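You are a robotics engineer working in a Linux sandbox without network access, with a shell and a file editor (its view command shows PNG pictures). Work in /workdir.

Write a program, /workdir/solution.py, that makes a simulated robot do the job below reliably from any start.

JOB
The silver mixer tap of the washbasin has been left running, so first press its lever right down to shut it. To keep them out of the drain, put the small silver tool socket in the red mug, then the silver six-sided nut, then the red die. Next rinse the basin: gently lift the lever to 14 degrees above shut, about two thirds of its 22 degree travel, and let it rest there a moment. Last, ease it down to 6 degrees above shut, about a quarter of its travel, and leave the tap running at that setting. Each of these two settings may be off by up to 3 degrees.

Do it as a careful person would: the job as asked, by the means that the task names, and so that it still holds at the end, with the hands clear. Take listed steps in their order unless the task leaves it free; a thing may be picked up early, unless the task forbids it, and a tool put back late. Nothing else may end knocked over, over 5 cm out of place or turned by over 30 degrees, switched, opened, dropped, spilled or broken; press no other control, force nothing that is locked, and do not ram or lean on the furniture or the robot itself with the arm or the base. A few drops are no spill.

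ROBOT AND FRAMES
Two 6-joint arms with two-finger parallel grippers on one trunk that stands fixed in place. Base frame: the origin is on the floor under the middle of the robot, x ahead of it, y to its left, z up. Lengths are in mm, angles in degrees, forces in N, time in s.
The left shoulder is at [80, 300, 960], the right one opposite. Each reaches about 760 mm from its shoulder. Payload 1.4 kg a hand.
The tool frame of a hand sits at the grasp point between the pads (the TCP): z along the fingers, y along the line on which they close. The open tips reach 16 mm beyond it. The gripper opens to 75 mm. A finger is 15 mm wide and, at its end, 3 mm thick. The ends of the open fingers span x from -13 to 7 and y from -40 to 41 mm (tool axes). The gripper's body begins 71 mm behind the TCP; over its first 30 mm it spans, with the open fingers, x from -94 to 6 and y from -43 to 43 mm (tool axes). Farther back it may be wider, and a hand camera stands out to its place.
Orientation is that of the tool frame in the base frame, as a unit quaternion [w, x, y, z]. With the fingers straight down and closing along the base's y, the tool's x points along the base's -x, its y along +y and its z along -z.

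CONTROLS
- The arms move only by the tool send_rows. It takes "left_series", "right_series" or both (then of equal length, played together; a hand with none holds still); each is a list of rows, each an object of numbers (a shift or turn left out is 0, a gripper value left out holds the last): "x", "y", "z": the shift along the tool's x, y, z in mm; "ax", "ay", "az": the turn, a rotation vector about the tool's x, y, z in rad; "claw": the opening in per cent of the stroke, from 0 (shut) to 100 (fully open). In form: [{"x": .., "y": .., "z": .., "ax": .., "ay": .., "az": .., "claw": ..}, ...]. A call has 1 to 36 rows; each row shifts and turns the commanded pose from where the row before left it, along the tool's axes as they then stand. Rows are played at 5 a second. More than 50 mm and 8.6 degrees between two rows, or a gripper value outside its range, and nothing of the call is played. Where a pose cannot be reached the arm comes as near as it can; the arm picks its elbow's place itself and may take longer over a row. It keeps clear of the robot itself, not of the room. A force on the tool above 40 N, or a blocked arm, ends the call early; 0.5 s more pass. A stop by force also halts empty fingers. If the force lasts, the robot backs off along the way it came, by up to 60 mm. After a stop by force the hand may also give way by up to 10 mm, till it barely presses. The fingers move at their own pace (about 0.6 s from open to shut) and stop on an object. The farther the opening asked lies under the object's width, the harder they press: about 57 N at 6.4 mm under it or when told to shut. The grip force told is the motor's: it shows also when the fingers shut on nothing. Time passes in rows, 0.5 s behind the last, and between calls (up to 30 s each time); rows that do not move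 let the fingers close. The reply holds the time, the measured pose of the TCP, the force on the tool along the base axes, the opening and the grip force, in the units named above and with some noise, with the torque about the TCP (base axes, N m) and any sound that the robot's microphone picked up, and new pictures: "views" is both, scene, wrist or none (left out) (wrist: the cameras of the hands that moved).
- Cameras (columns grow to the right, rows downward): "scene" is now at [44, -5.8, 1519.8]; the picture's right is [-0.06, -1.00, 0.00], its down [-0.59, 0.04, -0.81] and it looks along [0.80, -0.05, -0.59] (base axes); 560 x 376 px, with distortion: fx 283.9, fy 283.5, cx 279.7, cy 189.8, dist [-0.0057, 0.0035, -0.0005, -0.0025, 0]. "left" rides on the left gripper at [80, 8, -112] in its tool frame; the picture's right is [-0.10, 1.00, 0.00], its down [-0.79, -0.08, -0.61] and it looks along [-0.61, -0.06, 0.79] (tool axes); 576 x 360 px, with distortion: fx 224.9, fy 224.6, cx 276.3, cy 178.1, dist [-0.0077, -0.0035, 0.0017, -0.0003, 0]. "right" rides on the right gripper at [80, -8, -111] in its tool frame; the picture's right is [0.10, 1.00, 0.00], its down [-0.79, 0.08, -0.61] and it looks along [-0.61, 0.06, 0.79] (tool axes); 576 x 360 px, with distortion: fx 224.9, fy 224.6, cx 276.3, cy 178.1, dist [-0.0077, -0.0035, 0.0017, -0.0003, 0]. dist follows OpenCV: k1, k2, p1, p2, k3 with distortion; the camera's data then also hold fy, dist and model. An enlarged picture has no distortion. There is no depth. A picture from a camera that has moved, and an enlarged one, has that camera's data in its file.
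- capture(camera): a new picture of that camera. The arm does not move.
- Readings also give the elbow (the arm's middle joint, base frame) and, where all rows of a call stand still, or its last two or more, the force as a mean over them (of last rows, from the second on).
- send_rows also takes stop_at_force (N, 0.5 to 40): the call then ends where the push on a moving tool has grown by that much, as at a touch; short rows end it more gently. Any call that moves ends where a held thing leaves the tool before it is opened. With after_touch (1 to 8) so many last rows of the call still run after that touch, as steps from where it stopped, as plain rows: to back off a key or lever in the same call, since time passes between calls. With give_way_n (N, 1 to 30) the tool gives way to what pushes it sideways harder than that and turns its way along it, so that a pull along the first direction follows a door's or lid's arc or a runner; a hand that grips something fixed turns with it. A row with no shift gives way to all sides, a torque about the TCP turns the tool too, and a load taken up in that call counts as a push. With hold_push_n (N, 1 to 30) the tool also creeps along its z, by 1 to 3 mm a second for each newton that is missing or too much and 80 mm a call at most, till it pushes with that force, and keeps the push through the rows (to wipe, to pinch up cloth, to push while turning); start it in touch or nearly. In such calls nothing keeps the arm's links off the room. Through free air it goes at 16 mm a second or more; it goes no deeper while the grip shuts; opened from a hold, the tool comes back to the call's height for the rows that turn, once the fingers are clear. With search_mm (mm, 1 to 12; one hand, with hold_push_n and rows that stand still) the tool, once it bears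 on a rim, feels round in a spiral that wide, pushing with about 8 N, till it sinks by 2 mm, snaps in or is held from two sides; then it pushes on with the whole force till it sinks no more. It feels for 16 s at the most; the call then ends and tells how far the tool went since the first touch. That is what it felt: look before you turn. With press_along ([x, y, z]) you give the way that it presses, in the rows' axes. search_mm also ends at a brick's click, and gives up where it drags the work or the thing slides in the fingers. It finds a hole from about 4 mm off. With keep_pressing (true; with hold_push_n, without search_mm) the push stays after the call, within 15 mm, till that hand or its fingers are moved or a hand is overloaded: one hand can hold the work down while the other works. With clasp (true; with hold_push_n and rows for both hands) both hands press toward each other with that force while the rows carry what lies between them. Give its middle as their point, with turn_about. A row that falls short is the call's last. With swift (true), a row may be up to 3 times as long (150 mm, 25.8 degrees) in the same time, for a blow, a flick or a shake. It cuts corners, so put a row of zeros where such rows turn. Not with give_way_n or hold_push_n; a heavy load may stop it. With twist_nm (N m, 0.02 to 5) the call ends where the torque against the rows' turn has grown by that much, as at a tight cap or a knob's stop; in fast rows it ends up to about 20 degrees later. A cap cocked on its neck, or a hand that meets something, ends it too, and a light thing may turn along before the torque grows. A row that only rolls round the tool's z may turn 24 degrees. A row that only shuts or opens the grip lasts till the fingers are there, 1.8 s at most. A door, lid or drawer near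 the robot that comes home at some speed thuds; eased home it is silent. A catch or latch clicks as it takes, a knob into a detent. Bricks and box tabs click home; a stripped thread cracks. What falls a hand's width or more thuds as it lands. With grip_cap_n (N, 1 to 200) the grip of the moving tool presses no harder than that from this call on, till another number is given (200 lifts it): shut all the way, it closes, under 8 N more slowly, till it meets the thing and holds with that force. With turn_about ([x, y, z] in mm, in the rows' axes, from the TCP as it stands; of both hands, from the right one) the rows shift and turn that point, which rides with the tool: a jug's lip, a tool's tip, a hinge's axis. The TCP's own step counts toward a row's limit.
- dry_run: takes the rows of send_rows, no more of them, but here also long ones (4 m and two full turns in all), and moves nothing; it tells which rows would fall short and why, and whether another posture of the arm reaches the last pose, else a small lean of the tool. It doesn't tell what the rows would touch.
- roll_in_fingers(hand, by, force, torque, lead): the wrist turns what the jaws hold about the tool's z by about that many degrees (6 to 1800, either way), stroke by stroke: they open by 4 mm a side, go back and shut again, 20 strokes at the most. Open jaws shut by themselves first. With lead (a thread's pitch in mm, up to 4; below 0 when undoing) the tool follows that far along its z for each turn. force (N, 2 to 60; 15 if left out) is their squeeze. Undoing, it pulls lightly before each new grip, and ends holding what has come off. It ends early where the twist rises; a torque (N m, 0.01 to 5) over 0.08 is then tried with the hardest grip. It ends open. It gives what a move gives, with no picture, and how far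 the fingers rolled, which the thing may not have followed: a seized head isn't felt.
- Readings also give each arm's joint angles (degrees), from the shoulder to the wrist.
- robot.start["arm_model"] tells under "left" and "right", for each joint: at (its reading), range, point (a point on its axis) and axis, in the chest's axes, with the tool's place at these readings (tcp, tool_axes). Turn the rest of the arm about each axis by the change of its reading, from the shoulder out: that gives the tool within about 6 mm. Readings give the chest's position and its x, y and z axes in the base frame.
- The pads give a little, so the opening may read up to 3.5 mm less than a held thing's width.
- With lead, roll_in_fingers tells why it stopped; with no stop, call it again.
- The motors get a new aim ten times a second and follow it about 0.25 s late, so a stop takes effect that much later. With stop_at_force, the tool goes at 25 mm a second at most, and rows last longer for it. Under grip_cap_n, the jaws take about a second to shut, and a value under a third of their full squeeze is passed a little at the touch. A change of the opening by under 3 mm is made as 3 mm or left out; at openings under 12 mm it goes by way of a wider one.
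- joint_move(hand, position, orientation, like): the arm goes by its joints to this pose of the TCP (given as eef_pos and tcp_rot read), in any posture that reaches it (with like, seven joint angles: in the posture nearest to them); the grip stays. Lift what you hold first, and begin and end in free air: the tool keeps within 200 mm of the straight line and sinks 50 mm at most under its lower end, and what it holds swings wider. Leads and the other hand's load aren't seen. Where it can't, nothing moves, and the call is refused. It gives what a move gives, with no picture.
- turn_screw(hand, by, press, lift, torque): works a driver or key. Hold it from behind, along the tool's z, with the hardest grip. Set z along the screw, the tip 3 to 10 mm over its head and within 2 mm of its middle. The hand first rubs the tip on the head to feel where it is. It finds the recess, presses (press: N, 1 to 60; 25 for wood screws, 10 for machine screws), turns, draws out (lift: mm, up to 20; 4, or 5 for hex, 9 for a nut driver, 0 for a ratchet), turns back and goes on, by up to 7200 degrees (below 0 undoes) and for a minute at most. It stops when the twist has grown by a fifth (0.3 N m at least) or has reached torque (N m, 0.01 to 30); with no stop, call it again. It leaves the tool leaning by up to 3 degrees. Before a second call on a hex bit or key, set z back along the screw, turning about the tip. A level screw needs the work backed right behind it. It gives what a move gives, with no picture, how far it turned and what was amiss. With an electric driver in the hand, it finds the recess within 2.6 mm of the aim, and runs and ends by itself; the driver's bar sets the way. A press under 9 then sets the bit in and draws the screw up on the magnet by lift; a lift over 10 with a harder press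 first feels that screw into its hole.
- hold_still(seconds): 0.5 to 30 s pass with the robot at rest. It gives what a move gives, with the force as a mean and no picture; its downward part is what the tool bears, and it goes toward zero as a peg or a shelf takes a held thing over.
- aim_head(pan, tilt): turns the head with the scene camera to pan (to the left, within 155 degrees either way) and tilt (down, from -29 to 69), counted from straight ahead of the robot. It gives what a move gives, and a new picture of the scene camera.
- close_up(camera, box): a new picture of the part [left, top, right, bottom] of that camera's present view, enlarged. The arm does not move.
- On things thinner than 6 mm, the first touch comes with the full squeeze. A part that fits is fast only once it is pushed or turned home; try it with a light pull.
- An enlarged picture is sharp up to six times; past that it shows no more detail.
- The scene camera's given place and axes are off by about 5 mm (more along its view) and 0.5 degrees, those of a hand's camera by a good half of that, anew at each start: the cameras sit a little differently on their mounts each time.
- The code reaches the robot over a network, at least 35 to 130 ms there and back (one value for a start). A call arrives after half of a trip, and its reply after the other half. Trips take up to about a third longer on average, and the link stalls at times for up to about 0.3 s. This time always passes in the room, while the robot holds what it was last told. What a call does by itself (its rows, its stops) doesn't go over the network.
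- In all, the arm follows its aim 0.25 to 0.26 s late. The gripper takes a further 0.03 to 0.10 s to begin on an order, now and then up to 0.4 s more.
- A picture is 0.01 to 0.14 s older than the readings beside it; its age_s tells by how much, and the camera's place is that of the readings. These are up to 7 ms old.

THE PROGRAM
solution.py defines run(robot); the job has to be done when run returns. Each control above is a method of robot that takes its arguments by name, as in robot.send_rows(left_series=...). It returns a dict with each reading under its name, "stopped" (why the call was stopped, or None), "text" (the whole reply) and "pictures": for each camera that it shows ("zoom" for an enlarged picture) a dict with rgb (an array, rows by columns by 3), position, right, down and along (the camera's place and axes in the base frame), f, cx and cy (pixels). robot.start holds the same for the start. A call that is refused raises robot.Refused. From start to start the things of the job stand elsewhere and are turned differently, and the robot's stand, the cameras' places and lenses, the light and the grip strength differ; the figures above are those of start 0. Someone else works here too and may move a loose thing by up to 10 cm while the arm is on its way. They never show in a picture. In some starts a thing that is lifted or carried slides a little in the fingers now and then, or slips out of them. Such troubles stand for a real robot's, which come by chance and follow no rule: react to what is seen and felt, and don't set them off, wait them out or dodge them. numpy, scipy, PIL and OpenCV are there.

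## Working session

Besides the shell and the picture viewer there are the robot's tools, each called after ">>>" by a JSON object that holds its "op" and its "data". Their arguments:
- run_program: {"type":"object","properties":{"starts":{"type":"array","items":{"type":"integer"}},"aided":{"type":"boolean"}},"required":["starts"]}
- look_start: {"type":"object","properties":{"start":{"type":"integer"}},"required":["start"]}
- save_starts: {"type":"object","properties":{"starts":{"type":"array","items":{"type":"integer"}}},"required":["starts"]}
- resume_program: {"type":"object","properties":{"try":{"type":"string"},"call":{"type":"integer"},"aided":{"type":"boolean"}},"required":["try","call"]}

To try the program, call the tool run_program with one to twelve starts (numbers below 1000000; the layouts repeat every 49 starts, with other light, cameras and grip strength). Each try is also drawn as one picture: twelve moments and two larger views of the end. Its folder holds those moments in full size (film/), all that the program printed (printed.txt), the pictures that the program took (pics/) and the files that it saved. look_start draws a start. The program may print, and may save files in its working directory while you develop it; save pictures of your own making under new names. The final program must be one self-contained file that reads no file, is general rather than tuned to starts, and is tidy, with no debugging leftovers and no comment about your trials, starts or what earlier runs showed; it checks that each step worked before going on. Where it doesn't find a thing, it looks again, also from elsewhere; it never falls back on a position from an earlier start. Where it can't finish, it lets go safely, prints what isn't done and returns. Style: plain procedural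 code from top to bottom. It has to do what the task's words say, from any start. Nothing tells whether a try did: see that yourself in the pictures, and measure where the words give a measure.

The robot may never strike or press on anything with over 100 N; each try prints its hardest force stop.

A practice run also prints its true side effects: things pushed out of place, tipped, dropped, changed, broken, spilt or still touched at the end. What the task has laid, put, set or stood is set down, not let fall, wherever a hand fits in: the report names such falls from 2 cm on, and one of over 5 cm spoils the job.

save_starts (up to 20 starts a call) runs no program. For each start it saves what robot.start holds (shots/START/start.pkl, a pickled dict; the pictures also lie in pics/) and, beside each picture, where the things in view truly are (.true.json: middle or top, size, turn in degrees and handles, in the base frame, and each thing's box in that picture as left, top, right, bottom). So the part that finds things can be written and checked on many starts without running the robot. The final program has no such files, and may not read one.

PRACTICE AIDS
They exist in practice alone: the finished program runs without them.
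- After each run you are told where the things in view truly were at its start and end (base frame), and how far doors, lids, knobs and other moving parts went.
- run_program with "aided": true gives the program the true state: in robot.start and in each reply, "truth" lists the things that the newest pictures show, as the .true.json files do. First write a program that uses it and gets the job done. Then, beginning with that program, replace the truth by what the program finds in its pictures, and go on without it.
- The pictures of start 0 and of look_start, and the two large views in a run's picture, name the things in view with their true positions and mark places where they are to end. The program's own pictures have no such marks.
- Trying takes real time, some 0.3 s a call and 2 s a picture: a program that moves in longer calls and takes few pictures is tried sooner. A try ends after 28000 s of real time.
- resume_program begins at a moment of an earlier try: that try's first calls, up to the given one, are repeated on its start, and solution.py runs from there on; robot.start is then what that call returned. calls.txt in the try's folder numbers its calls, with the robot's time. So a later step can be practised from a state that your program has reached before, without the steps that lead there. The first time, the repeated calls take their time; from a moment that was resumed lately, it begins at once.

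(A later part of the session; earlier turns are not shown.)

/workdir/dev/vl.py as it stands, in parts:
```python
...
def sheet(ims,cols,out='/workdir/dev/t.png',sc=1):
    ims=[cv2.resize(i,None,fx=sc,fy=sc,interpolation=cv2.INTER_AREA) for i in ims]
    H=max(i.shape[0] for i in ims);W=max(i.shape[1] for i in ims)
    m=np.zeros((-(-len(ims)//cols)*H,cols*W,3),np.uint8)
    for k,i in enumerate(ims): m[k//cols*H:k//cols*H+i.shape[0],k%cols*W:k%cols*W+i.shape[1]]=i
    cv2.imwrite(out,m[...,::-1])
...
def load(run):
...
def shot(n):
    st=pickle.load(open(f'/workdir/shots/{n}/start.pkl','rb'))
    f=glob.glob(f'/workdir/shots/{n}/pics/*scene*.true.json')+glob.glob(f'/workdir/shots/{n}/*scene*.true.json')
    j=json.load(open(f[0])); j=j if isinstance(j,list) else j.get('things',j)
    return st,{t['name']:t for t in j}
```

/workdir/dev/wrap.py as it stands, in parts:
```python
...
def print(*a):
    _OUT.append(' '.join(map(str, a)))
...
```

```bash
cd /workdir && for d in runs/018_*; do echo == $d; grep -E "survey|==>|search_by" $d/trace.txt | cut -c1-260; done | head -220
```

```text
== runs/018_start18
#46 t58 shut_tap ==> True [6.9s]
#48 t58 survey mug 0.70 [567.3 156.3 944.7   0.3   0. ] err [nan nan nan] at [ 327.6 -340.7] | socket 0.53 [513.3 -57.  858.5  85.6  90. ] err [nan nan nan] at [ 373.  -125.5] | nut 0.65 [510.1 -34.1 858.2  90.   90. ] err [nan nan nan] at [ 377.2 -148.3] | di
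#57 t69 pick_up ==> False [0.2s]
#61 t76 survey mug 0.70 [567.2 156.2 944.7   0.3   0. ] err [nan nan nan] at [ 327.6 -340.7] | socket 0.62 [513.2 -35.4 863.    0.   -0. ] err [nan nan nan] at [ 374. -147.] | nut 0.65 [518.4  41.  854.   14.3  -0. ] err [nan nan nan] at [ 371.9 -223.6] | die 
#71 t87 pick_up ==> True [0.1s]
#80 t98 put_in_mug ==> True [0.4s]
#91 t102 survey mug 0.71 [566.8 156.1 944.7   0.3   0. ] err [nan nan nan] at [ 328.  -340.5] | socket 0.64 [ 868.9 -527.2  858.5   62.2   90. ] err [nan nan nan] at [ -1.  330.2] | nut 0.66 [518.7  41.2 854.   24.8  -0. ] err [nan nan nan] at [ 371.6 -223.8] 
#100 t102 survey mug 0.71 [566.9 156.1 944.7   0.3   0. ] err [nan nan nan] at [ 327.9 -340.5] | socket 0.56 [ 995.7 -264.3  858.5   76.3   90. ] err [nan nan nan] at [-117.2   62.5] | nut 0.65 [518.7  41.2 854.   24.7  -0. ] err [nan nan nan] at [ 371.6 -223.
#109 t102 survey mug 0.71 [567.1 156.1 944.7   0.3   0. ] err [nan nan nan] at [ 327.7 -340.6] | socket 0.59 [ 972.4 -258.5  858.5   76.2   90. ] err [nan nan nan] at [-93.7  57.6] | nut 0.66 [518.7  41.2 854.   24.9  -0. ] err [nan nan nan] at [ 371.6 -223.8]
#118 t102 survey mug 0.71 [566.9 156.1 944.7   0.3   0. ] err [nan nan nan] at [ 328.  -340.5] | socket 0.55 [1038.3 -610.8  858.5   59.5   90. ] err [nan nan nan] at [-173.6  407. ] | nut 0.66 [518.7  41.2 854.   24.7  -0. ] err [nan nan nan] at [ 371.6 -223.
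#127 t102 survey mug 0.71 [566.9 156.1 944.7   0.3   0. ] err [nan nan nan] at [ 327.9 -340.5] | socket 0.53 [ 869.  -527.2  858.5   62.2   90. ] err [nan nan nan] at [ -1.  330.2] | nut 0.65 [518.7  41.2 854.   24.9  -0. ] err [nan nan nan] at [ 371.6 -223.8]
#137 t102 survey mug 0.71 [566.9 156.1 944.7   0.3   0. ] err [nan nan nan] at [ 327.9 -340.5] | socket MISSING | nut 0.66 [518.7  41.2 854.   24.8  -0. ] err [nan nan nan] at [ 371.6 -223.8] | die 0.83 [534.4  82.7 858.   87.4   0. ] err [nan nan nan] at [ 35
#137 t102 stow ==> True [30.5s]
#138 t102 survey mug 0.71 [566.9 156.1 944.7   0.3   0. ] err [nan nan nan] at [ 328.  -340.5] | nut 0.64 [518.5  41.  854.   14.5  -0. ] err [nan nan nan] at [ 371.8 -223.6] | die 0.82 [534.3  82.7 858.    0.1   0. ] err [nan nan nan] at [ 357.6 -265.9] [0.3s
#148 t145 pick_up ==> True [0.2s]
#157 t155 put_in_mug ==> True [0.3s]
#167 t159 survey mug 0.72 [566.9 156.1 944.7   0.3   0. ] err [nan nan nan] at [ 327.9 -340.5] | nut 0.60 [1024.5 -211.7  858.2   81.1   90. ] err [nan nan nan] at [-143.9    8.8] | die 0.83 [534.4  82.7 858.   87.3   0. ] err [nan nan nan] at [ 357.5 -265.9] 
#175 t159 survey mug 0.71 [566.9 156.1 944.7   0.3   0. ] err [nan nan nan] at [ 328.  -340.5] | nut 0.57 [1056.2   57.8  858.2   87.2   90. ] err [nan nan nan] at [-164.9 -261.8] | die 0.83 [534.4  82.7 858.   87.3   0. ] err [nan nan nan] at [ 357.5 -265.9] 
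#183 t159 survey mug 0.71 [566.9 156.1 944.7   0.3   0. ] err [nan nan nan] at [ 327.9 -340.5] | nut 0.57 [1035.    58.5  858.2   89.7   90. ] err [nan nan nan] at [-143.6 -261.7] | die 0.83 [534.4  82.7 858.   87.4   0. ] err [nan nan nan] at [ 357.5 -265.9] 
#190 t159 survey mug 0.71 [566.9 156.1 944.7   0.3   0. ] err [nan nan nan] at [ 327.9 -340.5] | nut 0.54 [ 513.1 -496.5  858.2   60.2   90. ] err [nan nan nan] at [355.7 313.7] | die 0.83 [534.4  82.7 858.   87.4   0. ] err [nan nan nan] at [ 357.5 -265.9] [2
#195 t177 hover_over ==> False [0.4s]
#206 t180 survey mug 0.71 [566.8 156.1 944.7   0.3   0. ] err [nan nan nan] at [ 328.  -340.5] | nut 0.63 [ 893.9 -577.   858.2   57.9   90. ] err [nan nan nan] at [-27.9 379. ] | die 0.83 [534.4  82.7 858.   87.3   0. ] err [nan nan nan] at [ 357.5 -265.9] [2
#214 t180 survey mug 0.71 [566.9 156.1 944.7   0.3   0. ] err [nan nan nan] at [ 328.  -340.5] | nut 0.60 [1017.8   59.1  858.2   90.5   90. ] err [nan nan nan] at [-126.5 -261.5] | die 0.84 [534.4  82.7 858.   87.4   0. ] err [nan nan nan] at [ 357.5 -265.9] 
#223 t180 survey mug 0.71 [566.9 156.1 944.7   0.3   0. ] err [nan nan nan] at [ 327.9 -340.5] | nut 0.57 [1040.2 -586.1  858.2   71.5   90. ] err [nan nan nan] at [-174.4  382.2] | die 0.83 [534.4  82.7 858.   87.4   0. ] err [nan nan nan] at [ 357.5 -265.9] 
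#223 t180 stow ==> False [21.1s]
== runs/018_start19
#47 t62 shut_tap ==> True [6.6s]
#48 t62 survey mug 0.74 [508.3 211.  945.7  -0.3   0. ] err [nan nan nan] at [ 329.9 -340.8] | socket 0.68 [481.4  30.5 863.   -0.    0. ] err [nan nan nan] at [ 367.5 -162.2] | nut 0.67 [485.   92.4 854.    2.7  -0. ] err [nan nan nan] at [ 360.3 -223.8] | di
#58 t74 pick_up ==> True [0.1s]
#67 t86 put_in_mug ==> True [0.4s]
#78 t90 survey mug 0.75 [507.7 211.  945.7  -0.3   0. ] err [nan nan nan] at [ 330.5 -340.8] | socket 0.54 [1055.  -509.   858.5   58.5   90. ] err [nan nan nan] at [-172.9  410.6] | nut 0.71 [485.   92.5 854.    2.   -0. ] err [nan nan nan] at [ 360.3 -223.9]
#88 t90 survey mug 0.75 [507.8 211.  945.6  -0.3   0. ] err [nan nan nan] at [ 330.4 -340.8] | socket MISSING | nut 0.71 [485.   92.5 854.    2.   -0. ] err [nan nan nan] at [ 360.3 -223.8] | die 0.88 [491.7 149.1 858.    3.6   0. ] err [nan nan nan] at [ 350.
#88 t90 stow ==> True [10.9s]
#89 t90 survey mug 0.75 [507.8 211.  945.6  -0.3   0. ] err [nan nan nan] at [ 330.4 -340.8] | nut 0.66 [485.   92.4 854.    2.6  -0. ] err [nan nan nan] at [ 360.3 -223.8] | die 0.77 [491.5 149.1 858.    4.3   0. ] err [nan nan nan] at [ 350.3 -280. ] [0.3s]
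#99 t113 pick_up ==> True [0.2s]
#108 t124 put_in_mug ==> True [0.3s]
#118 t128 survey mug 0.75 [507.7 211.  945.7  -0.3   0. ] err [nan nan nan] at [ 330.5 -340.9] | nut 0.56 [962.9 161.9 858.2  92.1  90. ] err [nan nan nan] at [-121.  -264.7] | die 0.88 [491.7 149.1 858.    3.7   0. ] err [nan nan nan] at [ 350.1 -280. ] [2.5s
#128 t128 survey mug 0.75 [507.8 211.  945.7  -0.3   0. ] err [nan nan nan] at [ 330.4 -340.9] | nut MISSING | die 0.88 [491.7 149.1 858.    3.7   0. ] err [nan nan nan] at [ 350.2 -280. ] [3.1s]
#128 t128 stow ==> True [7.2s]
#129 t128 survey mug 0.75 [507.7 211.1 945.7  -0.3   0. ] err [nan nan nan] at [ 330.4 -340.9] | die 0.77 [491.5 149.1 858.    4.2   0. ] err [nan nan nan] at [ 350.3 -280. ] [0.1s]
#134 t143 hover_over ==> False [0.4s]
#137 t149 survey mug 0.75 [507.8 211.  945.6  -0.3   0. ] err [nan nan nan] at [ 330.4 -340.9] | die 0.67 [491.5 149.1 858.    4.3   0. ] err [nan nan nan] at [ 350.3 -280. ] [0.1s]
#139 t154 hover_over ==> False [0.2s]
#142 t160 survey mug 0.75 [507.8 211.  945.7  -0.3   0. ] err [nan nan nan] at [ 330.4 -340.9] | die 0.57 [574.5 177.6 742.    9.3   0. ] err [nan nan nan] at [ 265.8 -303.5] [0.1s]
#142 t160 stow ==> False [2.9s]
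== runs/018_start20
#43 t55 shut_tap ==> True [6.7s]
#44 t55 survey mug 0.71 [517.2 208.2 944.8   0.2   0. ] err [nan nan nan] at [ 329.9 -334.5] | socket 0.57 [483.4  -9.3 863.    0.    0. ] err [nan nan nan] at [ 371.8 -118.4] | nut 0.64 [491.7  91.3 854.    0.8  -0. ] err [nan nan nan] at [ 359.8 -218.6] | di
#54 t67 pick_up ==> True [0.1s]
#63 t78 put_in_mug ==> True [0.4s]
#74 t82 survey mug 0.72 [517.1 208.6 944.8   0.3   0. ] err [nan nan nan] at [ 330.  -334.9] | socket 0.59 [ 911.4 -412.   858.5   66.4   90. ] err [nan nan nan] at [-40.9 299.9] | nut 0.69 [491.8  91.3 854.    1.2  -0. ] err [nan nan nan] at [ 359.7 -218.7] |
#84 t82 survey mug 0.72 [517.1 208.6 944.8   0.3   0. ] err [nan nan nan] at [ 330.  -334.9] | socket MISSING | nut 0.68 [491.8  91.3 854.    0.8  -0. ] err [nan nan nan] at [ 359.7 -218.7] | die 0.75 [481.7 140.8 858.   47.1   0. ] err [nan nan nan] at [ 368.
#84 t82 stow ==> True [10.6s]
#85 t82 survey mug 0.71 [517.1 208.4 944.8   0.2   0. ] err [nan nan nan] at [ 330.  -334.7] | nut 0.65 [491.7  91.3 854.    0.4  -0. ] err [nan nan nan] at [ 359.8 -218.6] | die 0.74 [481.5 140.8 858.   47.5   0. ] err [nan nan nan] at [ 368.1 -268.5] [0.3s]
#97 t106 pick_up ==> True [0.3s]
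#106 t116 put_in_mug ==> True [0.4s]
#115 t120 survey mug 0.72 [517.1 208.6 944.8   0.3   0. ] err [nan nan nan] at [ 330.  -334.9] | nut 0.55 [ 487.1 -439.   858.2   49.4   90. ] err [nan nan nan] at [384.1 311.1] | die 0.75 [481.6 140.8 858.   47.    0. ] err [nan nan nan] at [ 368.  -268.4] [2
#120 t128 hover_over ==> False [0.3s]
#130 t132 survey mug 0.73 [517.1 208.6 944.8   0.3   0. ] err [nan nan nan] at [ 330.  -334.9] | nut 0.56 [992.8 154.8 858.2  93.2  90. ] err [nan nan nan] at [-143.4 -263.4] | die 0.75 [481.6 140.7 858.   47.    0. ] err [nan nan nan] at [ 368.  -268.4] [2.3s
#133 t132 survey mug 0.72 [517.1 208.4 944.8   0.2   0. ] err [nan nan nan] at [ 330.  -334.7] | nut 0.55 [ 477.7 -469.4  858.2   50.9   90. ] err [nan nan nan] at [394.6 341.1] | die 0.74 [481.6 140.8 858.   47.3   0. ] err [nan nan nan] at [ 368.  -268.4] [0
#146 t147 pick_up ==> False [0.2s]
#152 t153 survey mug 0.72 [517.1 208.5 944.8   0.2   0. ] err [nan nan nan] at [ 330.  -334.8] | nut 0.54 [ 476.3 -466.7  858.2   50.9   90. ] err [nan nan nan] at [395.9 338.4] | die 0.74 [481.6 140.7 858.   47.2   0. ] err [nan nan nan] at [ 368.  -268.4] [0
#163 t166 pick_up ==> False [0.2s]
#170 t171 survey mug 0.71 [517.1 208.4 944.8   0.2   0. ] err [nan nan nan] at [ 330.  -334.7] | nut 0.62 [ 468.8 -488.4  858.2   46.9   90. ] err [nan nan nan] at [404.2 359.8] | die 0.74 [481.6 140.7 858.   47.4   0. ] err [nan nan nan] at [ 368.  -268.4] [0
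#172 t175 hover_over ==> False [0.2s]
#177 t179 survey mug 0.71 [517.1 208.4 944.8   0.2   0. ] err [nan nan nan] at [ 330.  -334.7] | nut 0.58 [ 478.8 -466.9  858.2   50.8   90. ] err [nan nan nan] at [393.4 338.7] | die 0.74 [481.6 140.7 858.   47.3   0. ] err [nan nan nan] at [ 368.  -268.4] [0
#182 t186 hover_over ==> False [0.3s]
#190 t190 survey mug 0.73 [517.1 208.6 944.7   0.3   0. ] err [nan nan nan] at [ 330.  -334.9] | nut 0.53 [455.8 258.3 858.2 119.7  90. ] err [nan nan nan] at [ 389.5 -386.8] | die 0.74 [481.6 140.8 858.   46.8   0. ] err [nan nan nan] at [ 368.  -268.4] [2.0s
#209 t210 pick_up ==> False [0.6s]
#212 t214 stow ==> False [16.5s]
== runs/018_start21
#46 t57 shut_tap ==> True [6.7s]
#47 t57 survey mug 0.73 [517.7 112.1 944.7   0.3   0. ] err [nan nan nan] at [ 324.3 -336.1] | socket 0.68 [462.9 -78.4 863.    0.    0. ] err [nan nan nan] at [ 365.6 -142.2] | nut 0.66 [466.3   6.5 854.   36.8  -0. ] err [nan nan nan] at [ 368.2 -227.2] | di
#57 t70 pick_up ==> True [0.1s]
#66 t81 put_in_mug ==> True [0.4s]
#78 t85 survey mug 0.76 [517.5 112.2 944.5   0.5   0. ] err [nan nan nan] at [ 324.5 -336.2] | socket MISSING | nut 0.69 [466.4   6.4 854.   30.9  -0. ] err [nan nan nan] at [ 368.1 -227.1] | die 0.80 [466.2 -26.5 858.    1.3   0. ] err [nan nan nan] at [ 366.
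#78 t85 stow ==> True [6.1s]
#79 t85 survey mug 0.74 [517.2 112.1 944.7   0.3   0. ] err [nan nan nan] at [ 324.7 -336.1] | nut 0.67 [466.3   6.6 854.   37.   -0. ] err [nan nan nan] at [ 368.2 -227.2] | die 0.79 [466.2 -26.5 858.    1.7   0. ] err [nan nan nan] at [ 366.  -194.3] [0.3s]
#89 t103 pick_up ==> True [0.2s]
#98 t114 put_in_mug ==> True [0.4s]
#102 t118 survey mug 0.75 [517.3 112.1 944.7   0.4   0. ] err [nan nan nan] at [ 324.6 -336. ] | nut 0.59 [582.2  39.3 732.2  68.   90. ] err [nan nan nan] at [ 254.8 -267.9] | die 0.80 [466.2 -26.5 858.    1.6   0. ] err [nan nan nan] at [ 365.9 -194.3] [0.6s
#110 t118 survey mug 0.75 [517.4 112.  944.6   0.4   0. ] err [nan nan nan] at [ 324.5 -336. ] | nut 0.55 [ 951.  -268.5  858.2   73.9   90. ] err [nan nan nan] at [-134.5   13.5] | die 0.80 [466.2 -26.5 858.    1.4   0. ] err [nan nan nan] at [ 366.  -194.2] 
#120 t118 survey mug 0.75 [517.4 112.  944.6   0.5   0. ] err [nan nan nan] at [ 324.5 -336. ] | nut MISSING | die 0.81 [466.3 -26.5 858.    1.1   0. ] err [nan nan nan] at [ 365.9 -194.3] [3.0s]
#120 t118 stow ==> True [8.2s]
#121 t118 survey mug 0.74 [517.3 112.  944.7   0.3   0. ] err [nan nan nan] at [ 324.7 -336. ] | die 0.80 [466.2 -26.5 858.    1.5   0. ] err [nan nan nan] at [ 366.  -194.2] [0.1s]
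#131 t138 pick_up ==> True [0.2s]
#140 t148 put_in_mug ==> True [0.3s]
#152 t152 survey mug 0.76 [517.5 112.2 944.5   0.5   0. ] err [nan nan nan] at [ 324.4 -336.2] | die MISSING [0.9s]
#152 t152 stow ==> True [2.0s]
#204 t215 rinse ==> [] [11.6s]
== runs/018_start22
#46 t59 shut_tap ==> True [7.2s]
#47 t59 survey mug 0.77 [545.7  68.4 944.9   0.2   0. ] err [nan nan nan] at [ 326.4 -339.4] | socket 0.70 [488.6 -81.8 863.    0.    0. ] err [nan nan nan] at [ 365.1 -183.5] | nut 0.65 [ 479.8 -129.   854.    28.2   -0. ] err [nan nan nan] at [ 368.  -135.5]
#60 t74 pick_up ==> True [0.1s]
#69 t84 put_in_mug ==> True [0.4s]
#78 t89 survey mug 0.77 [546.4  68.4 944.8   0.2   0. ] err [nan nan nan] at [ 325.7 -339.6] | socket 0.54 [ 581.9 -660.8  762.5   49.2   90. ] err [nan nan nan] at [202.6 380.1] | nut 0.67 [ 479.8 -129.1  854.    27.1   -0. ] err [nan nan nan] at [ 368.  -135
#80 t98 hover_over ==> False [0.2s]
#92 t103 survey mug 0.76 [546.5  68.5 944.9   0.1   0. ] err [nan nan nan] at [ 325.7 -339.6] | socket MISSING | nut 0.67 [ 479.8 -129.2  854.    27.2   -0. ] err [nan nan nan] at [ 368.  -135.4] | die 0.86 [485.  -45.6 858.   75.9   0. ] err [nan nan nan] at 
#92 t103 stow ==> True [10.0s]
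#93 t103 survey mug 0.75 [546.3  68.4 944.9   0.2   0. ] err [nan nan nan] at [ 325.8 -339.5] | nut 0.65 [ 479.8 -129.   854.    28.1   -0. ] err [nan nan nan] at [ 368.  -135.5] | die 0.85 [484.8 -45.6 858.   76.    0. ] err [nan nan nan] at [ 373.2 -218.9] [
#104 t123 pick_up ==> True [0.2s]
#113 t135 put_in_mug ==> True [0.4s]
#120 t140 survey mug 0.76 [546.5  68.5 944.9   0.1   0. ] err [nan nan nan] at [ 325.7 -339.6] | nut 0.56 [653.4 -41.5 728.2  66.3  90. ] err [nan nan nan] at [ 206.2 -243.3] | die 0.86 [485.  -45.6 858.   75.9   0. ] err [nan nan nan] at [ 373. -219.] [1.6s]
#122 t147 hover_over ==> False [0.2s]
#132 t154 survey mug 0.77 [546.5  68.5 944.9   0.2   0. ] err [nan nan nan] at [ 325.7 -339.6] | nut 0.58 [980.2 -63.5 858.2  77.8  90. ] err [nan nan nan] at [-120.8 -260.8] | die 0.86 [485.  -45.6 858.   75.9   0. ] err [nan nan nan] at [ 373.  -218.9] [2.5s
#140 t154 survey mug 0.77 [546.5  68.5 944.8   0.2   0. ] err [nan nan nan] at [ 325.7 -339.7] | nut 0.54 [1066.1 -301.2  858.2   79.2   90. ] err [nan nan nan] at [-234.7  -35.2] | die 0.86 [485.  -45.6 858.   76.    0. ] err [nan nan nan] at [ 373. -219.] [2
#148 t154 survey mug 0.77 [546.5  68.5 944.8   0.2   0. ] err [nan nan nan] at [ 325.7 -339.6] | nut 0.54 [1005.6  -67.5  858.2   76.5   90. ] err [nan nan nan] at [-146.5 -259.9] | die 0.86 [485.  -45.6 858.   75.9   0. ] err [nan nan nan] at [ 373.  -218.9] 
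#158 t154 survey mug 0.77 [546.5  68.5 944.8   0.2   0. ] err [nan nan nan] at [ 325.7 -339.6] | nut MISSING | die 0.86 [485.  -45.6 858.   76.    0. ] err [nan nan nan] at [ 373.  -218.9] [3.1s]
< truncated lines 110-111 >
...5.6 858.   76.    0. ] err [nan nan nan] at [ 373.2 -218.9] [0.1s]
#169 t180 pick_up ==> True [0.2s]
#178 t192 put_in_mug ==> True [0.4s]
#190 t196 survey mug 0.76 [546.5  68.5 944.9   0.1   0. ] err [nan nan nan] at [ 325.7 -339.6] | die MISSING [0.9s]
#190 t196 stow ==> True [2.2s]
#248 t261 rinse ==> [] [12.0s]
== runs/018_start23
#46 t58 shut_tap ==> True [7.1s]
#48 t58 survey mug 0.75 [489.6 201.2 944.5   0.4   0. ] err [nan nan nan] at [ 328.4 -336.4] | socket 0.64 [469.1 -13.9 863.    0.    0. ] err [nan nan nan] at [ 373.  -124.9] | nut 0.68 [464.6  21.7 854.   29.5  -0. ] err [nan nan nan] at [ 373.5 -160.8] | di
#58 t70 pick_up ==> True [0.1s]
#67 t82 put_in_mug ==> True [0.4s]
#70 t86 survey mug 0.77 [489.4 201.4 944.5   0.5   0. ] err [nan nan nan] at [ 328.5 -336.6] | socket 0.53 [423.7 249.5 858.5 131.8  90. ] err [nan nan nan] at [ 388.4 -391.8] | nut 0.67 [464.6  21.7 854.   29.7  -0. ] err [nan nan nan] at [ 373.4 -160.8] | di
#72 t89 hover_over ==> False [0.2s]
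#83 t94 survey mug 0.77 [489.4 201.4 944.5   0.5   0. ] err [nan nan nan] at [ 328.5 -336.6] | socket 0.58 [ 953.3 -149.1  858.5   78.8   90. ] err [nan nan nan] at [-93.   63.9] | nut 0.68 [464.6  21.7 854.   30.6  -0. ] err [nan nan nan] at [ 373.4 -160.9] |
#92 t94 survey mug 0.77 [489.3 201.3 944.7   0.3   0. ] err [nan nan nan] at [ 328.7 -336.5] | socket 0.60 [ 931.2 -393.7  858.5   67.3   90. ] err [nan nan nan] at [-43.5 304.4] | nut 0.70 [618.  129.2 729.2  85.8  90. ] err [nan nan nan] at [ 208.9 -250.4] |
#102 t94 survey mug 0.77 [489.3 201.3 944.8   0.3   0. ] err [nan nan nan] at [ 328.7 -336.5] | socket MISSING | nut 0.68 [464.6  21.7 854.   30.5  -0. ] err [nan nan nan] at [ 373.4 -160.9] | die 0.91 [468.2 123.1 858.    5.6   0. ] err [nan nan nan] at [ 358
#102 t94 stow ==> True [16.3s]
#103 t94 survey mug 0.77 [489.4 201.4 944.5   0.5   0. ] err [nan nan nan] at [ 328.5 -336.6] | nut 0.66 [464.5  21.7 854.   29.7  -0. ] err [nan nan nan] at [ 373.5 -160.8] | die 0.82 [468.2 123.  858.    8.5   0. ] err [nan nan nan] at [ 358.5 -261.1] [0.3s]
#113 t120 pick_up ==> True [0.2s]
#122 t131 put_in_mug ==> True [0.4s]
#126 t135 survey mug 0.76 [489.4 201.4 944.5   0.5   0. ] err [nan nan nan] at [ 328.5 -336.6] | nut 0.67 [623.6 129.1 729.2  86.8  90. ] err [nan nan nan] at [ 203.3 -249.7] | die 0.82 [468.2 123.  858.    8.5   0. ] err [nan nan nan] at [ 358.5 -261.1] [0.6s
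#128 t135 survey mug 0.77 [489.4 201.4 944.5   0.5   0. ] err [nan nan nan] at [ 328.5 -336.6] | nut 0.56 [592.2 127.5 729.2  82.2  90. ] err [nan nan nan] at [ 234.7 -251.6] | die 0.82 [468.2 123.  858.    8.5   0. ] err [nan nan nan] at [ 358.5 -261.1] [0.7s
#130 t135 survey mug 0.77 [489.4 201.4 944.5   0.5   0. ] err [nan nan nan] at [ 328.5 -336.6] | nut 0.56 [623.  129.1 729.2  86.5  90. ] err [nan nan nan] at [ 203.9 -249.8] | die 0.83 [468.2 123.  858.    8.5   0. ] err [nan nan nan] at [ 358.5 -261.1] [0.6s
#131 t135 survey mug 0.77 [489.4 201.4 944.5   0.5   0. ] err [nan nan nan] at [ 328.5 -336.6] | nut 0.54 [433.8 265.8 858.2 120.   90. ] err [nan nan nan] at [ 376.5 -406.9] | die 0.83 [468.2 123.  858.    8.4   0. ] err [nan nan nan] at [ 358.5 -261.1] [0.4s
#144 t152 pick_up ==> False [0.4s]
#148 t157 survey mug 0.77 [489.4 201.5 944.5   0.5   0. ] err [nan nan nan] at [ 328.5 -336.7] | nut 0.53 [417.2 255.8 858.2 132.6  90. ] err [nan nan nan] at [ 394.2 -398.8] | die 0.82 [468.2 123.1 858.    8.4   0. ] err [nan nan nan] at [ 358.5 -261.2] [0.3s
#158 t169 pick_up ==> False [0.2s]
#170 t175 survey mug 0.77 [489.4 201.4 944.5   0.5   0. ] err [nan nan nan] at [ 328.5 -336.6] | nut 0.59 [936.6 175.8 858.2  92.5  90. ] err [nan nan nan] at [-112.9 -260.8] | die 0.91 [468.2 123.1 858.    5.6   0. ] err [nan nan nan] at [ 358.4 -261.2] [2.5s
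#178 t175 survey mug 0.77 [489.3 201.3 944.7   0.3   0. ] err [nan nan nan] at [ 328.7 -336.5] | nut 0.58 [961.2 178.1 858.2  93.9  90. ] err [nan nan nan] at [-137.6 -260.4] | die 0.91 [468.3 123.1 858.    5.6   0. ] err [nan nan nan] at [ 358.4 -261.2] [2.6s
#178 t175 stow ==> False [12.9s]
== runs/018_start24
#46 t61 shut_tap ==> True [6.8s]
#47 t61 survey mug 0.74 [561.3 102.5 945.    0.1   0. ] err [nan nan nan] at [ 325.3 -340.5] | socket 0.66 [518.2 -16.3 863.   -0.    0. ] err [nan nan nan] at [ 362.4 -219.7] | nut 0.62 [519.6 -88.6 854.    1.6  -0. ] err [nan nan nan] at [ 357.5 -147.6] | di
#58 t75 pick_up ==> True [0.1s]
#67 t87 put_in_mug ==> True [0.4s]
#78 t92 survey mug 0.75 [561.4 102.5 945.    0.1   0. ] err [nan nan nan] at [ 325.1 -340.5] | socket 0.61 [ 960.4 -321.7  858.5   74.4   90. ] err [nan nan nan] at [-94.4  63.5] | nut 0.62 [519.6 -88.6 854.    1.9  -0. ] err [nan nan nan] at [ 357.4 -147.6] |
#87 t92 survey mug 0.75 [561.4 102.5 945.    0.1   0. ] err [nan nan nan] at [ 325.1 -340.5] | socket 0.59 [ 852.4 -583.7  858.5   57.7   90. ] err [nan nan nan] at [  0.6 330.5] | nut 0.61 [519.6 -88.6 854.    1.4  -0. ] err [nan nan nan] at [ 357.5 -147.6] |
#97 t92 survey mug 0.75 [561.4 102.5 945.    0.1   0. ] err [nan nan nan] at [ 325.1 -340.5] | socket MISSING | nut 0.62 [519.7 -88.3 854.    1.4  -0. ] err [nan nan nan] at [ 357.3 -147.8] | die 0.83 [526.5  28.8 858.   -3.2   0. ] err [nan nan nan] at [ 356.
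#97 t92 stow ==> True [15.3s]
#98 t92 survey mug 0.75 [561.3 102.5 944.9   0.1   0. ] err [nan nan nan] at [ 325.2 -340.4] | nut 0.61 [519.6 -88.6 854.    2.3  -0. ] err [nan nan nan] at [ 357.5 -147.6] | die 0.83 [526.5  28.8 858.   -3.2   0. ] err [nan nan nan] at [ 356.3 -265.2] [0.3s]
#109 t124 pick_up ==> True [0.2s]
#118 t137 put_in_mug ==> True [0.4s]
#122 t142 survey mug 0.75 [561.3 102.5 944.9   0.1   0. ] err [nan nan nan] at [ 325.2 -340.4] | nut 0.56 [646.3  19.9 731.2  72.8  90. ] err [nan nan nan] at [ 236.2 -262.2] | die 0.83 [526.6  28.8 858.   -3.2   0. ] err [nan nan nan] at [ 356.3 -265.2] [0.6s
#132 t142 survey mug 0.75 [561.4 102.5 945.    0.1   0. ] err [nan nan nan] at [ 325.1 -340.5] | nut MISSING | die 0.84 [526.5  28.9 858.   -3.2   0. ] err [nan nan nan] at [ 356.3 -265.2] [3.2s]
#132 t142 stow ==> True [5.6s]
#133 t142 survey mug 0.75 [561.3 102.5 944.9   0.1   0. ] err [nan nan nan] at [ 325.2 -340.5] | die 0.84 [526.5  28.8 858.   -3.1   0. ] err [nan nan nan] at [ 356.3 -265.2] [0.1s]
#147 t163 pick_up ==> True [0.2s]
#156 t174 put_in_mug ==> True [0.4s]
#168 t179 survey mug 0.75 [561.4 102.5 944.9   0.1   0. ] err [nan nan nan] at [ 325.1 -340.5] | die MISSING [1.0s]
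#168 t179 stow ==> True [2.6s]
#225 t250 rinse ==> [] [12.5s]
== runs/018_start25
#46 t57 shut_tap ==> True [7.1s]
#47 t57 survey mug 0.72 [550.5 151.8 944.8   0.2   0. ] err [nan nan nan] at [ 330.8 -337.6] | socket 0.65 [512.1   5.7 863.    0.    0. ] err [nan nan nan] at [ 366.7 -190.8] | nut 0.61 [518.9  36.5 854.   -0.   -0. ] err [nan nan nan] at [ 360.4 -221.7] | di
#57 t70 pick_up ==> True [0.1s]
#66 t81 put_in_mug ==> True [0.4s]
#76 t86 survey mug 0.73 [550.7 151.7 944.8   0.2   0. ] err [nan nan nan] at [ 330.6 -337.5] | socket 0.61 [ 974.  -253.8  858.5   79.2   90. ] err [nan nan nan] at [-99.5  60.8] | nut 0.69 [519.2  36.6 854.   48.7   0. ] err [nan nan nan] at [ 360.1 -221.8] |
#85 t86 survey mug 0.72 [550.7 151.8 944.8   0.2   0. ] err [nan nan nan] at [ 330.5 -337.5] | socket 0.60 [ 875.2 -523.2  858.5   60.7   90. ] err [nan nan nan] at [ -5.3 331.9] | nut 0.70 [519.1  36.4 854.   -1.7  -0. ] err [nan nan nan] at [ 360.2 -221.7] |
#95 t86 survey mug 0.72 [550.7 151.7 944.8   0.2   0. ] err [nan nan nan] at [ 330.6 -337.5] | socket MISSING | nut 0.69 [519.1  36.5 854.   48.6   0. ] err [nan nan nan] at [ 360.2 -221.8] | die 0.87 [508.5  68.1 858.   -2.4   0. ] err [nan nan nan] at [ 371.
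#95 t86 stow ==> True [15.4s]
#96 t86 survey mug 0.72 [550.7 151.7 944.8   0.2   0. ] err [nan nan nan] at [ 330.6 -337.5] | nut 0.65 [519.   36.4 854.    0.1  -0. ] err [nan nan nan] at [ 360.3 -221.6] | die 0.82 [508.4  67.9 858.   -0.9   0. ] err [nan nan nan] at [ 371.4 -253. ] [0.3s]
#106 t114 pick_up ==> True [0.2s]
#115 t124 put_in_mug ==> True [0.3s]
#125 t128 survey mug 0.73 [550.8 151.9 944.8   0.2   0. ] err [nan nan nan] at [ 330.5 -337.7] | nut 0.61 [1000.8   68.6  858.2   89.    90. ] err [nan nan nan] at [-120.9 -262. ] | die 0.82 [508.5  67.9 858.   -0.9   0. ] err [nan nan nan] at [ 371.3 -253. ] 
#133 t128 survey mug 0.72 [550.6 151.8 944.8   0.2   0. ] err [nan nan nan] at [ 330.6 -337.6] | nut 0.57 [1030.    68.1  858.2   89.    90. ] err [nan nan nan] at [-150.1 -262. ] | die 0.82 [508.4  67.9 858.   -0.8   0. ] err [nan nan nan] at [ 371.4 -253. ] 
#141 t128 survey mug 0.73 [550.7 151.9 944.8   0.2   0. ] err [nan nan nan] at [ 330.5 -337.7] | nut 0.58 [1019.2 -205.6  858.2   82.4   90. ] err [nan nan nan] at [-143.9   11.9] | die 0.83 [508.4  67.9 858.   -0.7   0. ] err [nan nan nan] at [ 371.4 -253. ] 
#151 t128 survey mug 0.72 [550.8 151.8 944.8   0.2   0. ] err [nan nan nan] at [ 330.4 -337.6] | nut MISSING | die 0.83 [508.4  67.9 858.   -0.8   0. ] err [nan nan nan] at [ 371.4 -253. ] [3.2s]
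#151 t128 stow ==> True [12.7s]
#152 t128 survey mug 0.72 [550.7 151.8 944.8   0.2   0. ] err [nan nan nan] at [ 330.6 -337.6] | die 0.83 [508.4  67.9 858.   -0.7   0. ] err [nan nan nan] at [ 371.4 -253. ] [0.1s]
#162 t152 pick_up ==> True [0.2s]
#171 t163 put_in_mug ==> True [0.3s]
#183 t167 survey mug 0.73 [550.7 151.9 944.8   0.2   0. ] err [nan nan nan] at [ 330.5 -337.7] | die MISSING [1.0s]
#183 t167 stow ==> True [2.2s]
#240 t232 rinse ==> [] [12.4s]
== runs/018_start26
#45 t58 shut_tap ==> True [6.7s]
#47 t58 survey mug 0.74 [544.8  91.8 945.8  -0.5   0. ] err [nan nan nan] at [ 323.7 -345.3] | socket 0.63 [ 495.  -153.4  863.    -0.     0. ] err [nan nan nan] at [371.6 -99.6] | nut 0.67 [659.    3.8 730.2  73.7  90. ] err [nan nan nan] at [ 208.9 -258.1] |
#57 t73 pick_up ==> True [0.1s]
#66 t86 put_in_mug ==> True [0.4s]
#77 t90 survey mug 0.73 [544.6  91.9 945.8  -0.5   0. ] err [nan nan nan] at [ 323.9 -345.3] | socket 0.58 [ 863.3 -591.3  858.5   57.8   90. ] err [nan nan nan] at [ -0.  335.4] | nut 0.67 [506.2 -58.5 854.   49.2  -0. ] err [nan nan nan] at [ 361.2 -194.7] |
#85 t90 survey mug 0.73 [544.6  91.9 945.8  -0.5   0. ] err [nan nan nan] at [ 323.9 -345.3] | socket 0.56 [968.5 -11.1 858.5  91.4  90. ] err [nan nan nan] at [-100.8 -245.6] | nut 0.66 [506.2 -58.5 854.   49.7  -0. ] err [nan nan nan] at [ 361.2 -194.7] | di
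#93 t90 survey mug 0.74 [544.6  91.9 945.8  -0.5   0. ] err [nan nan nan] at [ 323.9 -345.3] | socket 0.54 [992.9  23.9 858.5  84.   90. ] err [nan nan nan] at [-124.9 -280.8] | nut 0.66 [506.2 -58.5 854.   49.8  -0. ] err [nan nan nan] at [ 361.2 -194.7] | di
#103 t90 survey mug 0.74 [544.6  91.9 945.8  -0.5   0. ] err [nan nan nan] at [ 323.9 -345.3] | socket MISSING | nut 0.69 [659.    3.8 730.2  73.7  90. ] err [nan nan nan] at [ 208.8 -258.1] | die 0.70 [504.9  28.  858.   26.9   0. ] err [nan nan nan] at [ 363
#103 t90 stow ==> True [19.3s]
#104 t90 survey mug 0.74 [544.6  91.9 945.8  -0.5   0. ] err [nan nan nan] at [ 323.9 -345.3] | nut 0.64 [506.2 -58.6 854.   -2.8  -0. ] err [nan nan nan] at [ 361.2 -194.6] | die 0.70 [504.9  28.  858.   26.8   0. ] err [nan nan nan] at [ 363.1 -281.2] [0.3s]
#117 t125 pick_up ==> False [0.2s]
#120 t130 survey mug 0.74 [544.6  91.9 945.8  -0.5   0. ] err [nan nan nan] at [ 323.9 -345.3] | nut 0.65 [506.2 -58.6 854.   -3.   -0. ] err [nan nan nan] at [ 361.1 -194.6] | die 0.70 [504.9  28.  858.   26.9   0. ] err [nan nan nan] at [ 363.1 -281.2] [0.3s
#132 t145 pick_up ==> True [0.3s]
#141 t156 put_in_mug ==> True [0.3s]
#145 t161 survey mug 0.74 [544.6  91.9 945.8  -0.5   0. ] err [nan nan nan] at [ 323.9 -345.3] | nut 0.69 [658.7   3.8 730.2  73.6  90. ] err [nan nan nan] at [ 209.1 -258.2] | die 0.70 [504.9  28.  858.   27.    0. ] err [nan nan nan] at [ 363.1 -281.2] [0.6s
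#147 t161 survey mug 0.74 [544.6  91.9 945.8  -0.5   0. ] err [nan nan nan] at [ 323.9 -345.3] | nut 0.57 [659.2   3.7 730.2  73.7  90. ] err [nan nan nan] at [ 208.6 -258.1] | die 0.70 [504.9  28.  858.   26.9   0. ] err [nan nan nan] at [ 363.1 -281.2] [0.6s
#150 t161 survey mug 0.73 [544.6  91.9 945.8  -0.5   0. ] err [nan nan nan] at [ 323.9 -345.3] | nut 0.53 [ 521.6 -475.7  858.2   61.2   90. ] err [nan nan nan] at [342.5 222.4] | die 0.70 [504.9  28.  858.   26.9   0. ] err [nan nan nan] at [ 363.1 -281.2] [0
#155 t170 hover_over ==> False [0.3s]
#163 t173 survey mug 0.73 [544.6  91.8 945.8  -0.5   0. ] err [nan nan nan] at [ 323.9 -345.3] | nut 0.54 [574.6 151.1 858.2  90.2  90. ] err [nan nan nan] at [ 294.4 -404.8] | die 0.70 [504.9  28.  858.   26.9   0. ] err [nan nan nan] at [ 363.1 -281.1] [1.8s
#165 t178 hover_over ==> False [0.2s]
#175 t182 survey mug 0.74 [544.6  91.9 945.8  -0.5   0. ] err [nan nan nan] at [ 323.9 -345.3] | nut 0.58 [1041.1    0.9  858.2   85.8   90. ] err [nan nan nan] at [-173.2 -258.2] | die 0.70 [504.9  28.  858.   27.    0. ] err [nan nan nan] at [ 363.1 -281.2] 
#183 t182 survey mug 0.73 [544.6  91.9 945.8  -0.5   0. ] err [nan nan nan] at [ 323.9 -345.3] | nut 0.57 [988.6   5.2 858.2  80.7  90. ] err [nan nan nan] at [-120.8 -262.1] | die 0.70 [505.1  28.  858.   27.2   0. ] err [nan nan nan] at [ 362.9 -281.2] [2.4s
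#183 t182 stow ==> False [14.0s]
== runs/018_start27
#46 t57 shut_tap ==> True [6.8s]
#47 t57 survey mug 0.73 [547.6 151.7 944.7   0.4   0. ] err [nan nan nan] at [ 326.1 -338.8] | socket 0.68 [499.3 -33.9 863.   -0.    0. ] err [nan nan nan] at [ 361.1 -150.3] | nut 0.68 [507.    8.8 854.   25.6  -0. ] err [nan nan nan] at [ 356.4 -193.4] | di
#57 t69 pick_up ==> True [0.1s]
#66 t81 put_in_mug ==> True [0.3s]
#76 t84 survey mug 0.71 [547.2 151.9 944.7   0.3   0. ] err [nan nan nan] at [ 326.5 -339. ] | socket 0.53 [963.9  71.7 858.5  98.3  90. ] err [nan nan nan] at [ -94.8 -288.5] | nut 0.72 [507.1   8.7 854.   25.1  -0. ] err [nan nan nan] at [ 356.3 -193.3] | di
#85 t84 survey mug 0.71 [546.7 152.  944.9   0.3   0. ] err [nan nan nan] at [ 326.9 -339.1] | socket 0.60 [ 826.8 -537.4  858.5   58.7   90. ] err [nan nan nan] at [ -1.2 328.8] | nut 0.71 [507.1   8.7 854.   25.1  -0. ] err [nan nan nan] at [ 356.4 -193.3] |
#94 t84 survey mug 0.71 [547.1 151.9 944.7   0.4   0. ] err [nan nan nan] at [ 326.5 -339. ] | socket 0.57 [ 939.1 -272.2  858.5   75.5   90. ] err [nan nan nan] at [-94.4  56.4] | nut 0.71 [507.1   8.7 854.   25.   -0. ] err [nan nan nan] at [ 356.3 -193.3] |
#104 t84 survey mug 0.71 [547.1 151.9 944.7   0.4   0. ] err [nan nan nan] at [ 326.5 -339. ] | socket MISSING | nut 0.71 [507.1   8.7 854.   24.9  -0. ] err [nan nan nan] at [ 356.3 -193.3] | die 0.83 [511.9  78.9 858.   -1.7   0. ] err [nan nan nan] at [ 356
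#104 t84 stow ==> True [19.8s]
#105 t84 survey mug 0.71 [547.1 151.9 944.7   0.3   0. ] err [nan nan nan] at [ 326.6 -339. ] | nut 0.69 [507.1   8.8 854.   25.6  -0. ] err [nan nan nan] at [ 356.4 -193.4] | die 0.83 [511.8  78.9 858.   -1.7   0. ] err [nan nan nan] at [ 356.6 -263.7] [0.3s]
#115 t116 pick_up ==> True [0.2s]
```

```bash
cd /workdir && ls runs/018_start18 | grep -v dbg_ ; ls shots; head -c 1500 runs/018_start18/printed.txt; cat dev/sum.py | head -40
```

```text
calls.txt
film
film.png
log.pkl
pics
printed.txt
solution.py
trace.txt
0
1
10
11
12
13
14
15
16
17
18
19
2
20
21
22
23
24
25
26
27
28
29
3
4
5
6
7
8
9
#57 t69 pick_up ==> False [0.2s]
#195 t177 hover_over ==> False [0.4s]
#223 t180 stow ==> False [21.1s]
Not done: put the nut in the mug; put the die in the mug; rinse the basin; leave the tap running low
import sys,re,glob,pickle,numpy as np
np.set_printoptions(precision=1,suppress=True,linewidth=200)
for r in sorted(glob.glob(f'/workdir/runs/{sys.argv[1]}*'),key=lambda s:(s.split('_')[0],int(s.split('start')[1]))):
    tr=open(r+'/trace.txt').read().split('\n'); L=pickle.load(open(r+'/log.pkl','rb'))
    g=np.array([[float(x) for x in m.groups()] for l in tr for m in [re.search(r'angle_by_gap fit (\S+) gap (\S+) true ([-\d.]+)',l)] if m])
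    msg=r.split('/')[-1]
    if len(g): e=(g[:,0]+g[:,1])/2-g[:,2]; msg+=f' angle err [{e.min():.1f},{e.max():.1f}]'
    T={}; lev=[]; moved=[]; hold=[]
    for i,(n,k,o) in enumerate(L):
        for t in o.get('truth',[]):
            if t['name'] in('mug','socket','nut','dice') and t['name'] in T:
                d=np.subtract(t['centre'],T[t['name']]['centre'])
                if t['name']=='mug' and np.abs(d).max()>0 or t['centre'][2]<868 and T[t['name']]['centre'][2]<868 and np.abs(d).max()>3: moved.append(f"#{i} {t['name']} {d}")
            T[t['name']]=t
        if n=='hold_still': hold.append(T.get('tap lever',{}).get('now'))
    s=[float(m[1]) for l in tr if 'tap_from_hand' in l for m in [re.search(r' s(\d\.\d+)',l)] if m]
    rel=[re.search(r'in tool (\[.*?\])',tr[i-1]) for i,l in enumerate(tr) if ' grip ' in l and 'thing_from_hand' in tr[i-1] and 'mug' not in tr[i-1]]
    print(msg,'hold',hold,'end',T.get('tap lever',{}).get('now'),'min tap score',min(s,default=0),'calls',len(L),tr[-2][:60]); print('   G/rel',' '.join(re.sub(r'\s+',' ',m[1]) for m in rel if m)); 
    if moved: print('   moved',moved)
```

```bash
cd /workdir && cat > dev/s1.py <<'EOF'
# dataset of the head's survey pictures
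exec(open('/workdir/dev/vl.py').read())
import re
D=[]
for r in sorted(glob.glob('/workdir/runs/01[5-8]_*')):
    run=r.split('/')[-1]; n=int(run.split('start')[1])
    try: tr=open(r+'/trace.txt').read().split('\n')
    except: continue
    _,T=shot(n)
    taps=[(int(m[1]),np.array(m[2].split(),float)) for l in tr for m in [re.match(r'#(\d+) t\d+ tap_from_head \[(.*?)\]',l)] if m]
    gone=[]; 
    for l in tr:
        m=re.match(r'#(\d+) t\d+ pick_up ==> True',l)
        if m: gone.append(int(m[1]))
    seen=set()
    for v in load(run):
        if v['cam']=='scene' and v['zoom']:
            t=[p for i,p in taps if i<v['i']]
            if len(t)<2 or any(i==v['i'] for i,p in taps): continue
            k=sum(g<v['i'] for g in gone); key=(k,round(v['pic']['cx']/5),round(v['pic']['cy']/5),round(v['pic']['along'][0],2),round(v['pic']['along'][1],2),round(v['pic']['along'][2],2))
            if key in seen: continue
            seen.add(key)
            D.append(dict(run=run,i=v['i'],pic=v['pic'],tap=t[-1],T={a:T[b] for a,b in (('socket','socket'),('nut','nut'),('die','dice'),('mug','mug')) if b in T},gone=['socket','nut','die'][:k]))
print(len(D)); pickle.dump(D,open('/workdir/dev/surv.pkl','wb'))
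import collections; print(collections.Counter(d['run'] for d in D))
print(D[-1]['T'], {k:v for k,v in D[-1]['pic'].items() if k!='rgb'})
EOF
python dev/s1.py
```

```text
366
Counter({'018_start21': 31, '018_start22': 31, '018_start24': 31, '018_start25': 31, '018_start28': 31, '018_start29': 31, '018_start18': 21, '018_start19': 21, '018_start23': 20, '018_start26': 20, '018_start27': 20, '018_start20': 19, '016_start1': 5, '017_start0': 5, '016_start7': 4, '017_start11': 4, '017_start14': 4, '017_start15': 4, '017_start2': 4, '016_start3': 3, '016_start4': 3, '016_start6': 3, '016_start8': 3, '017_start10': 3, '017_start13': 3, '017_start16': 3, '017_start17': 3, '017_start5': 3, '017_start12': 1, '017_start9': 1})
{'socket': {'name': 'socket', 'centre': [524.0, -79.0, 863.0], 'size': [17.0, 17.0, 26.0], 'yaw': -95.0, 'tilt': 0, 'foot_top_z': [850.0, 876.0], 'box': [243, 234, 250, 244]}, 'nut': {'name': 'nut', 'centre': [527.0, -44.0, 854.0], 'size': [19.0, 16.0, 8.0], 'yaw': -95.0, 'tilt': 0, 'foot_top_z': [850.0, 858.0], 'box': [231, 240, 238, 247]}, 'die': {'name': 'dice', 'centre': [521.0, -10.0, 858.0], 'size': [16.0, 16.0, 16.0], 'yaw': 12.0, 'tilt': 0, 'foot_top_z': [850.0, 866.0], 'box': [219, 243, 227, 251]}, 'mug': {'name': 'mug', 'centre': [569.0, 86.0, 898.0], 'size': [117.0, 78.0, 95.0], 'yaw': 85.0, 'tilt': 0, 'foot_top_z': [850.0, 945.0], 'handles': [[573.0, 137.0, 904.0]], 'box': [160, 211, 207, 253]}} {'position': array([  36. ,  -24.4, 1509.6]), 'right': array([-0.3, -1. ,  0. ]), 'down': array([-0.7,  0.2, -0.7]), 'along': array([ 0.7, -0.2, -0.7]), 'f': 1211.2, 'cx': -223.8, 'cy': 199.9, 'age_s': 0.035}
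```

```bash
cd /workdir && cat > dev/s2.py <<'EOF'
exec(open('/workdir/dev/vl.py').read())
D=pickle.load(open('/workdir/dev/surv.pkl','rb'))
ims=[d['pic']['rgb'] for d in D if d['run']=='018_start23'][:12]
sheet(ims,3,sc=0.8)
EOF
python dev/s2.py
```

```text
(no output)
```

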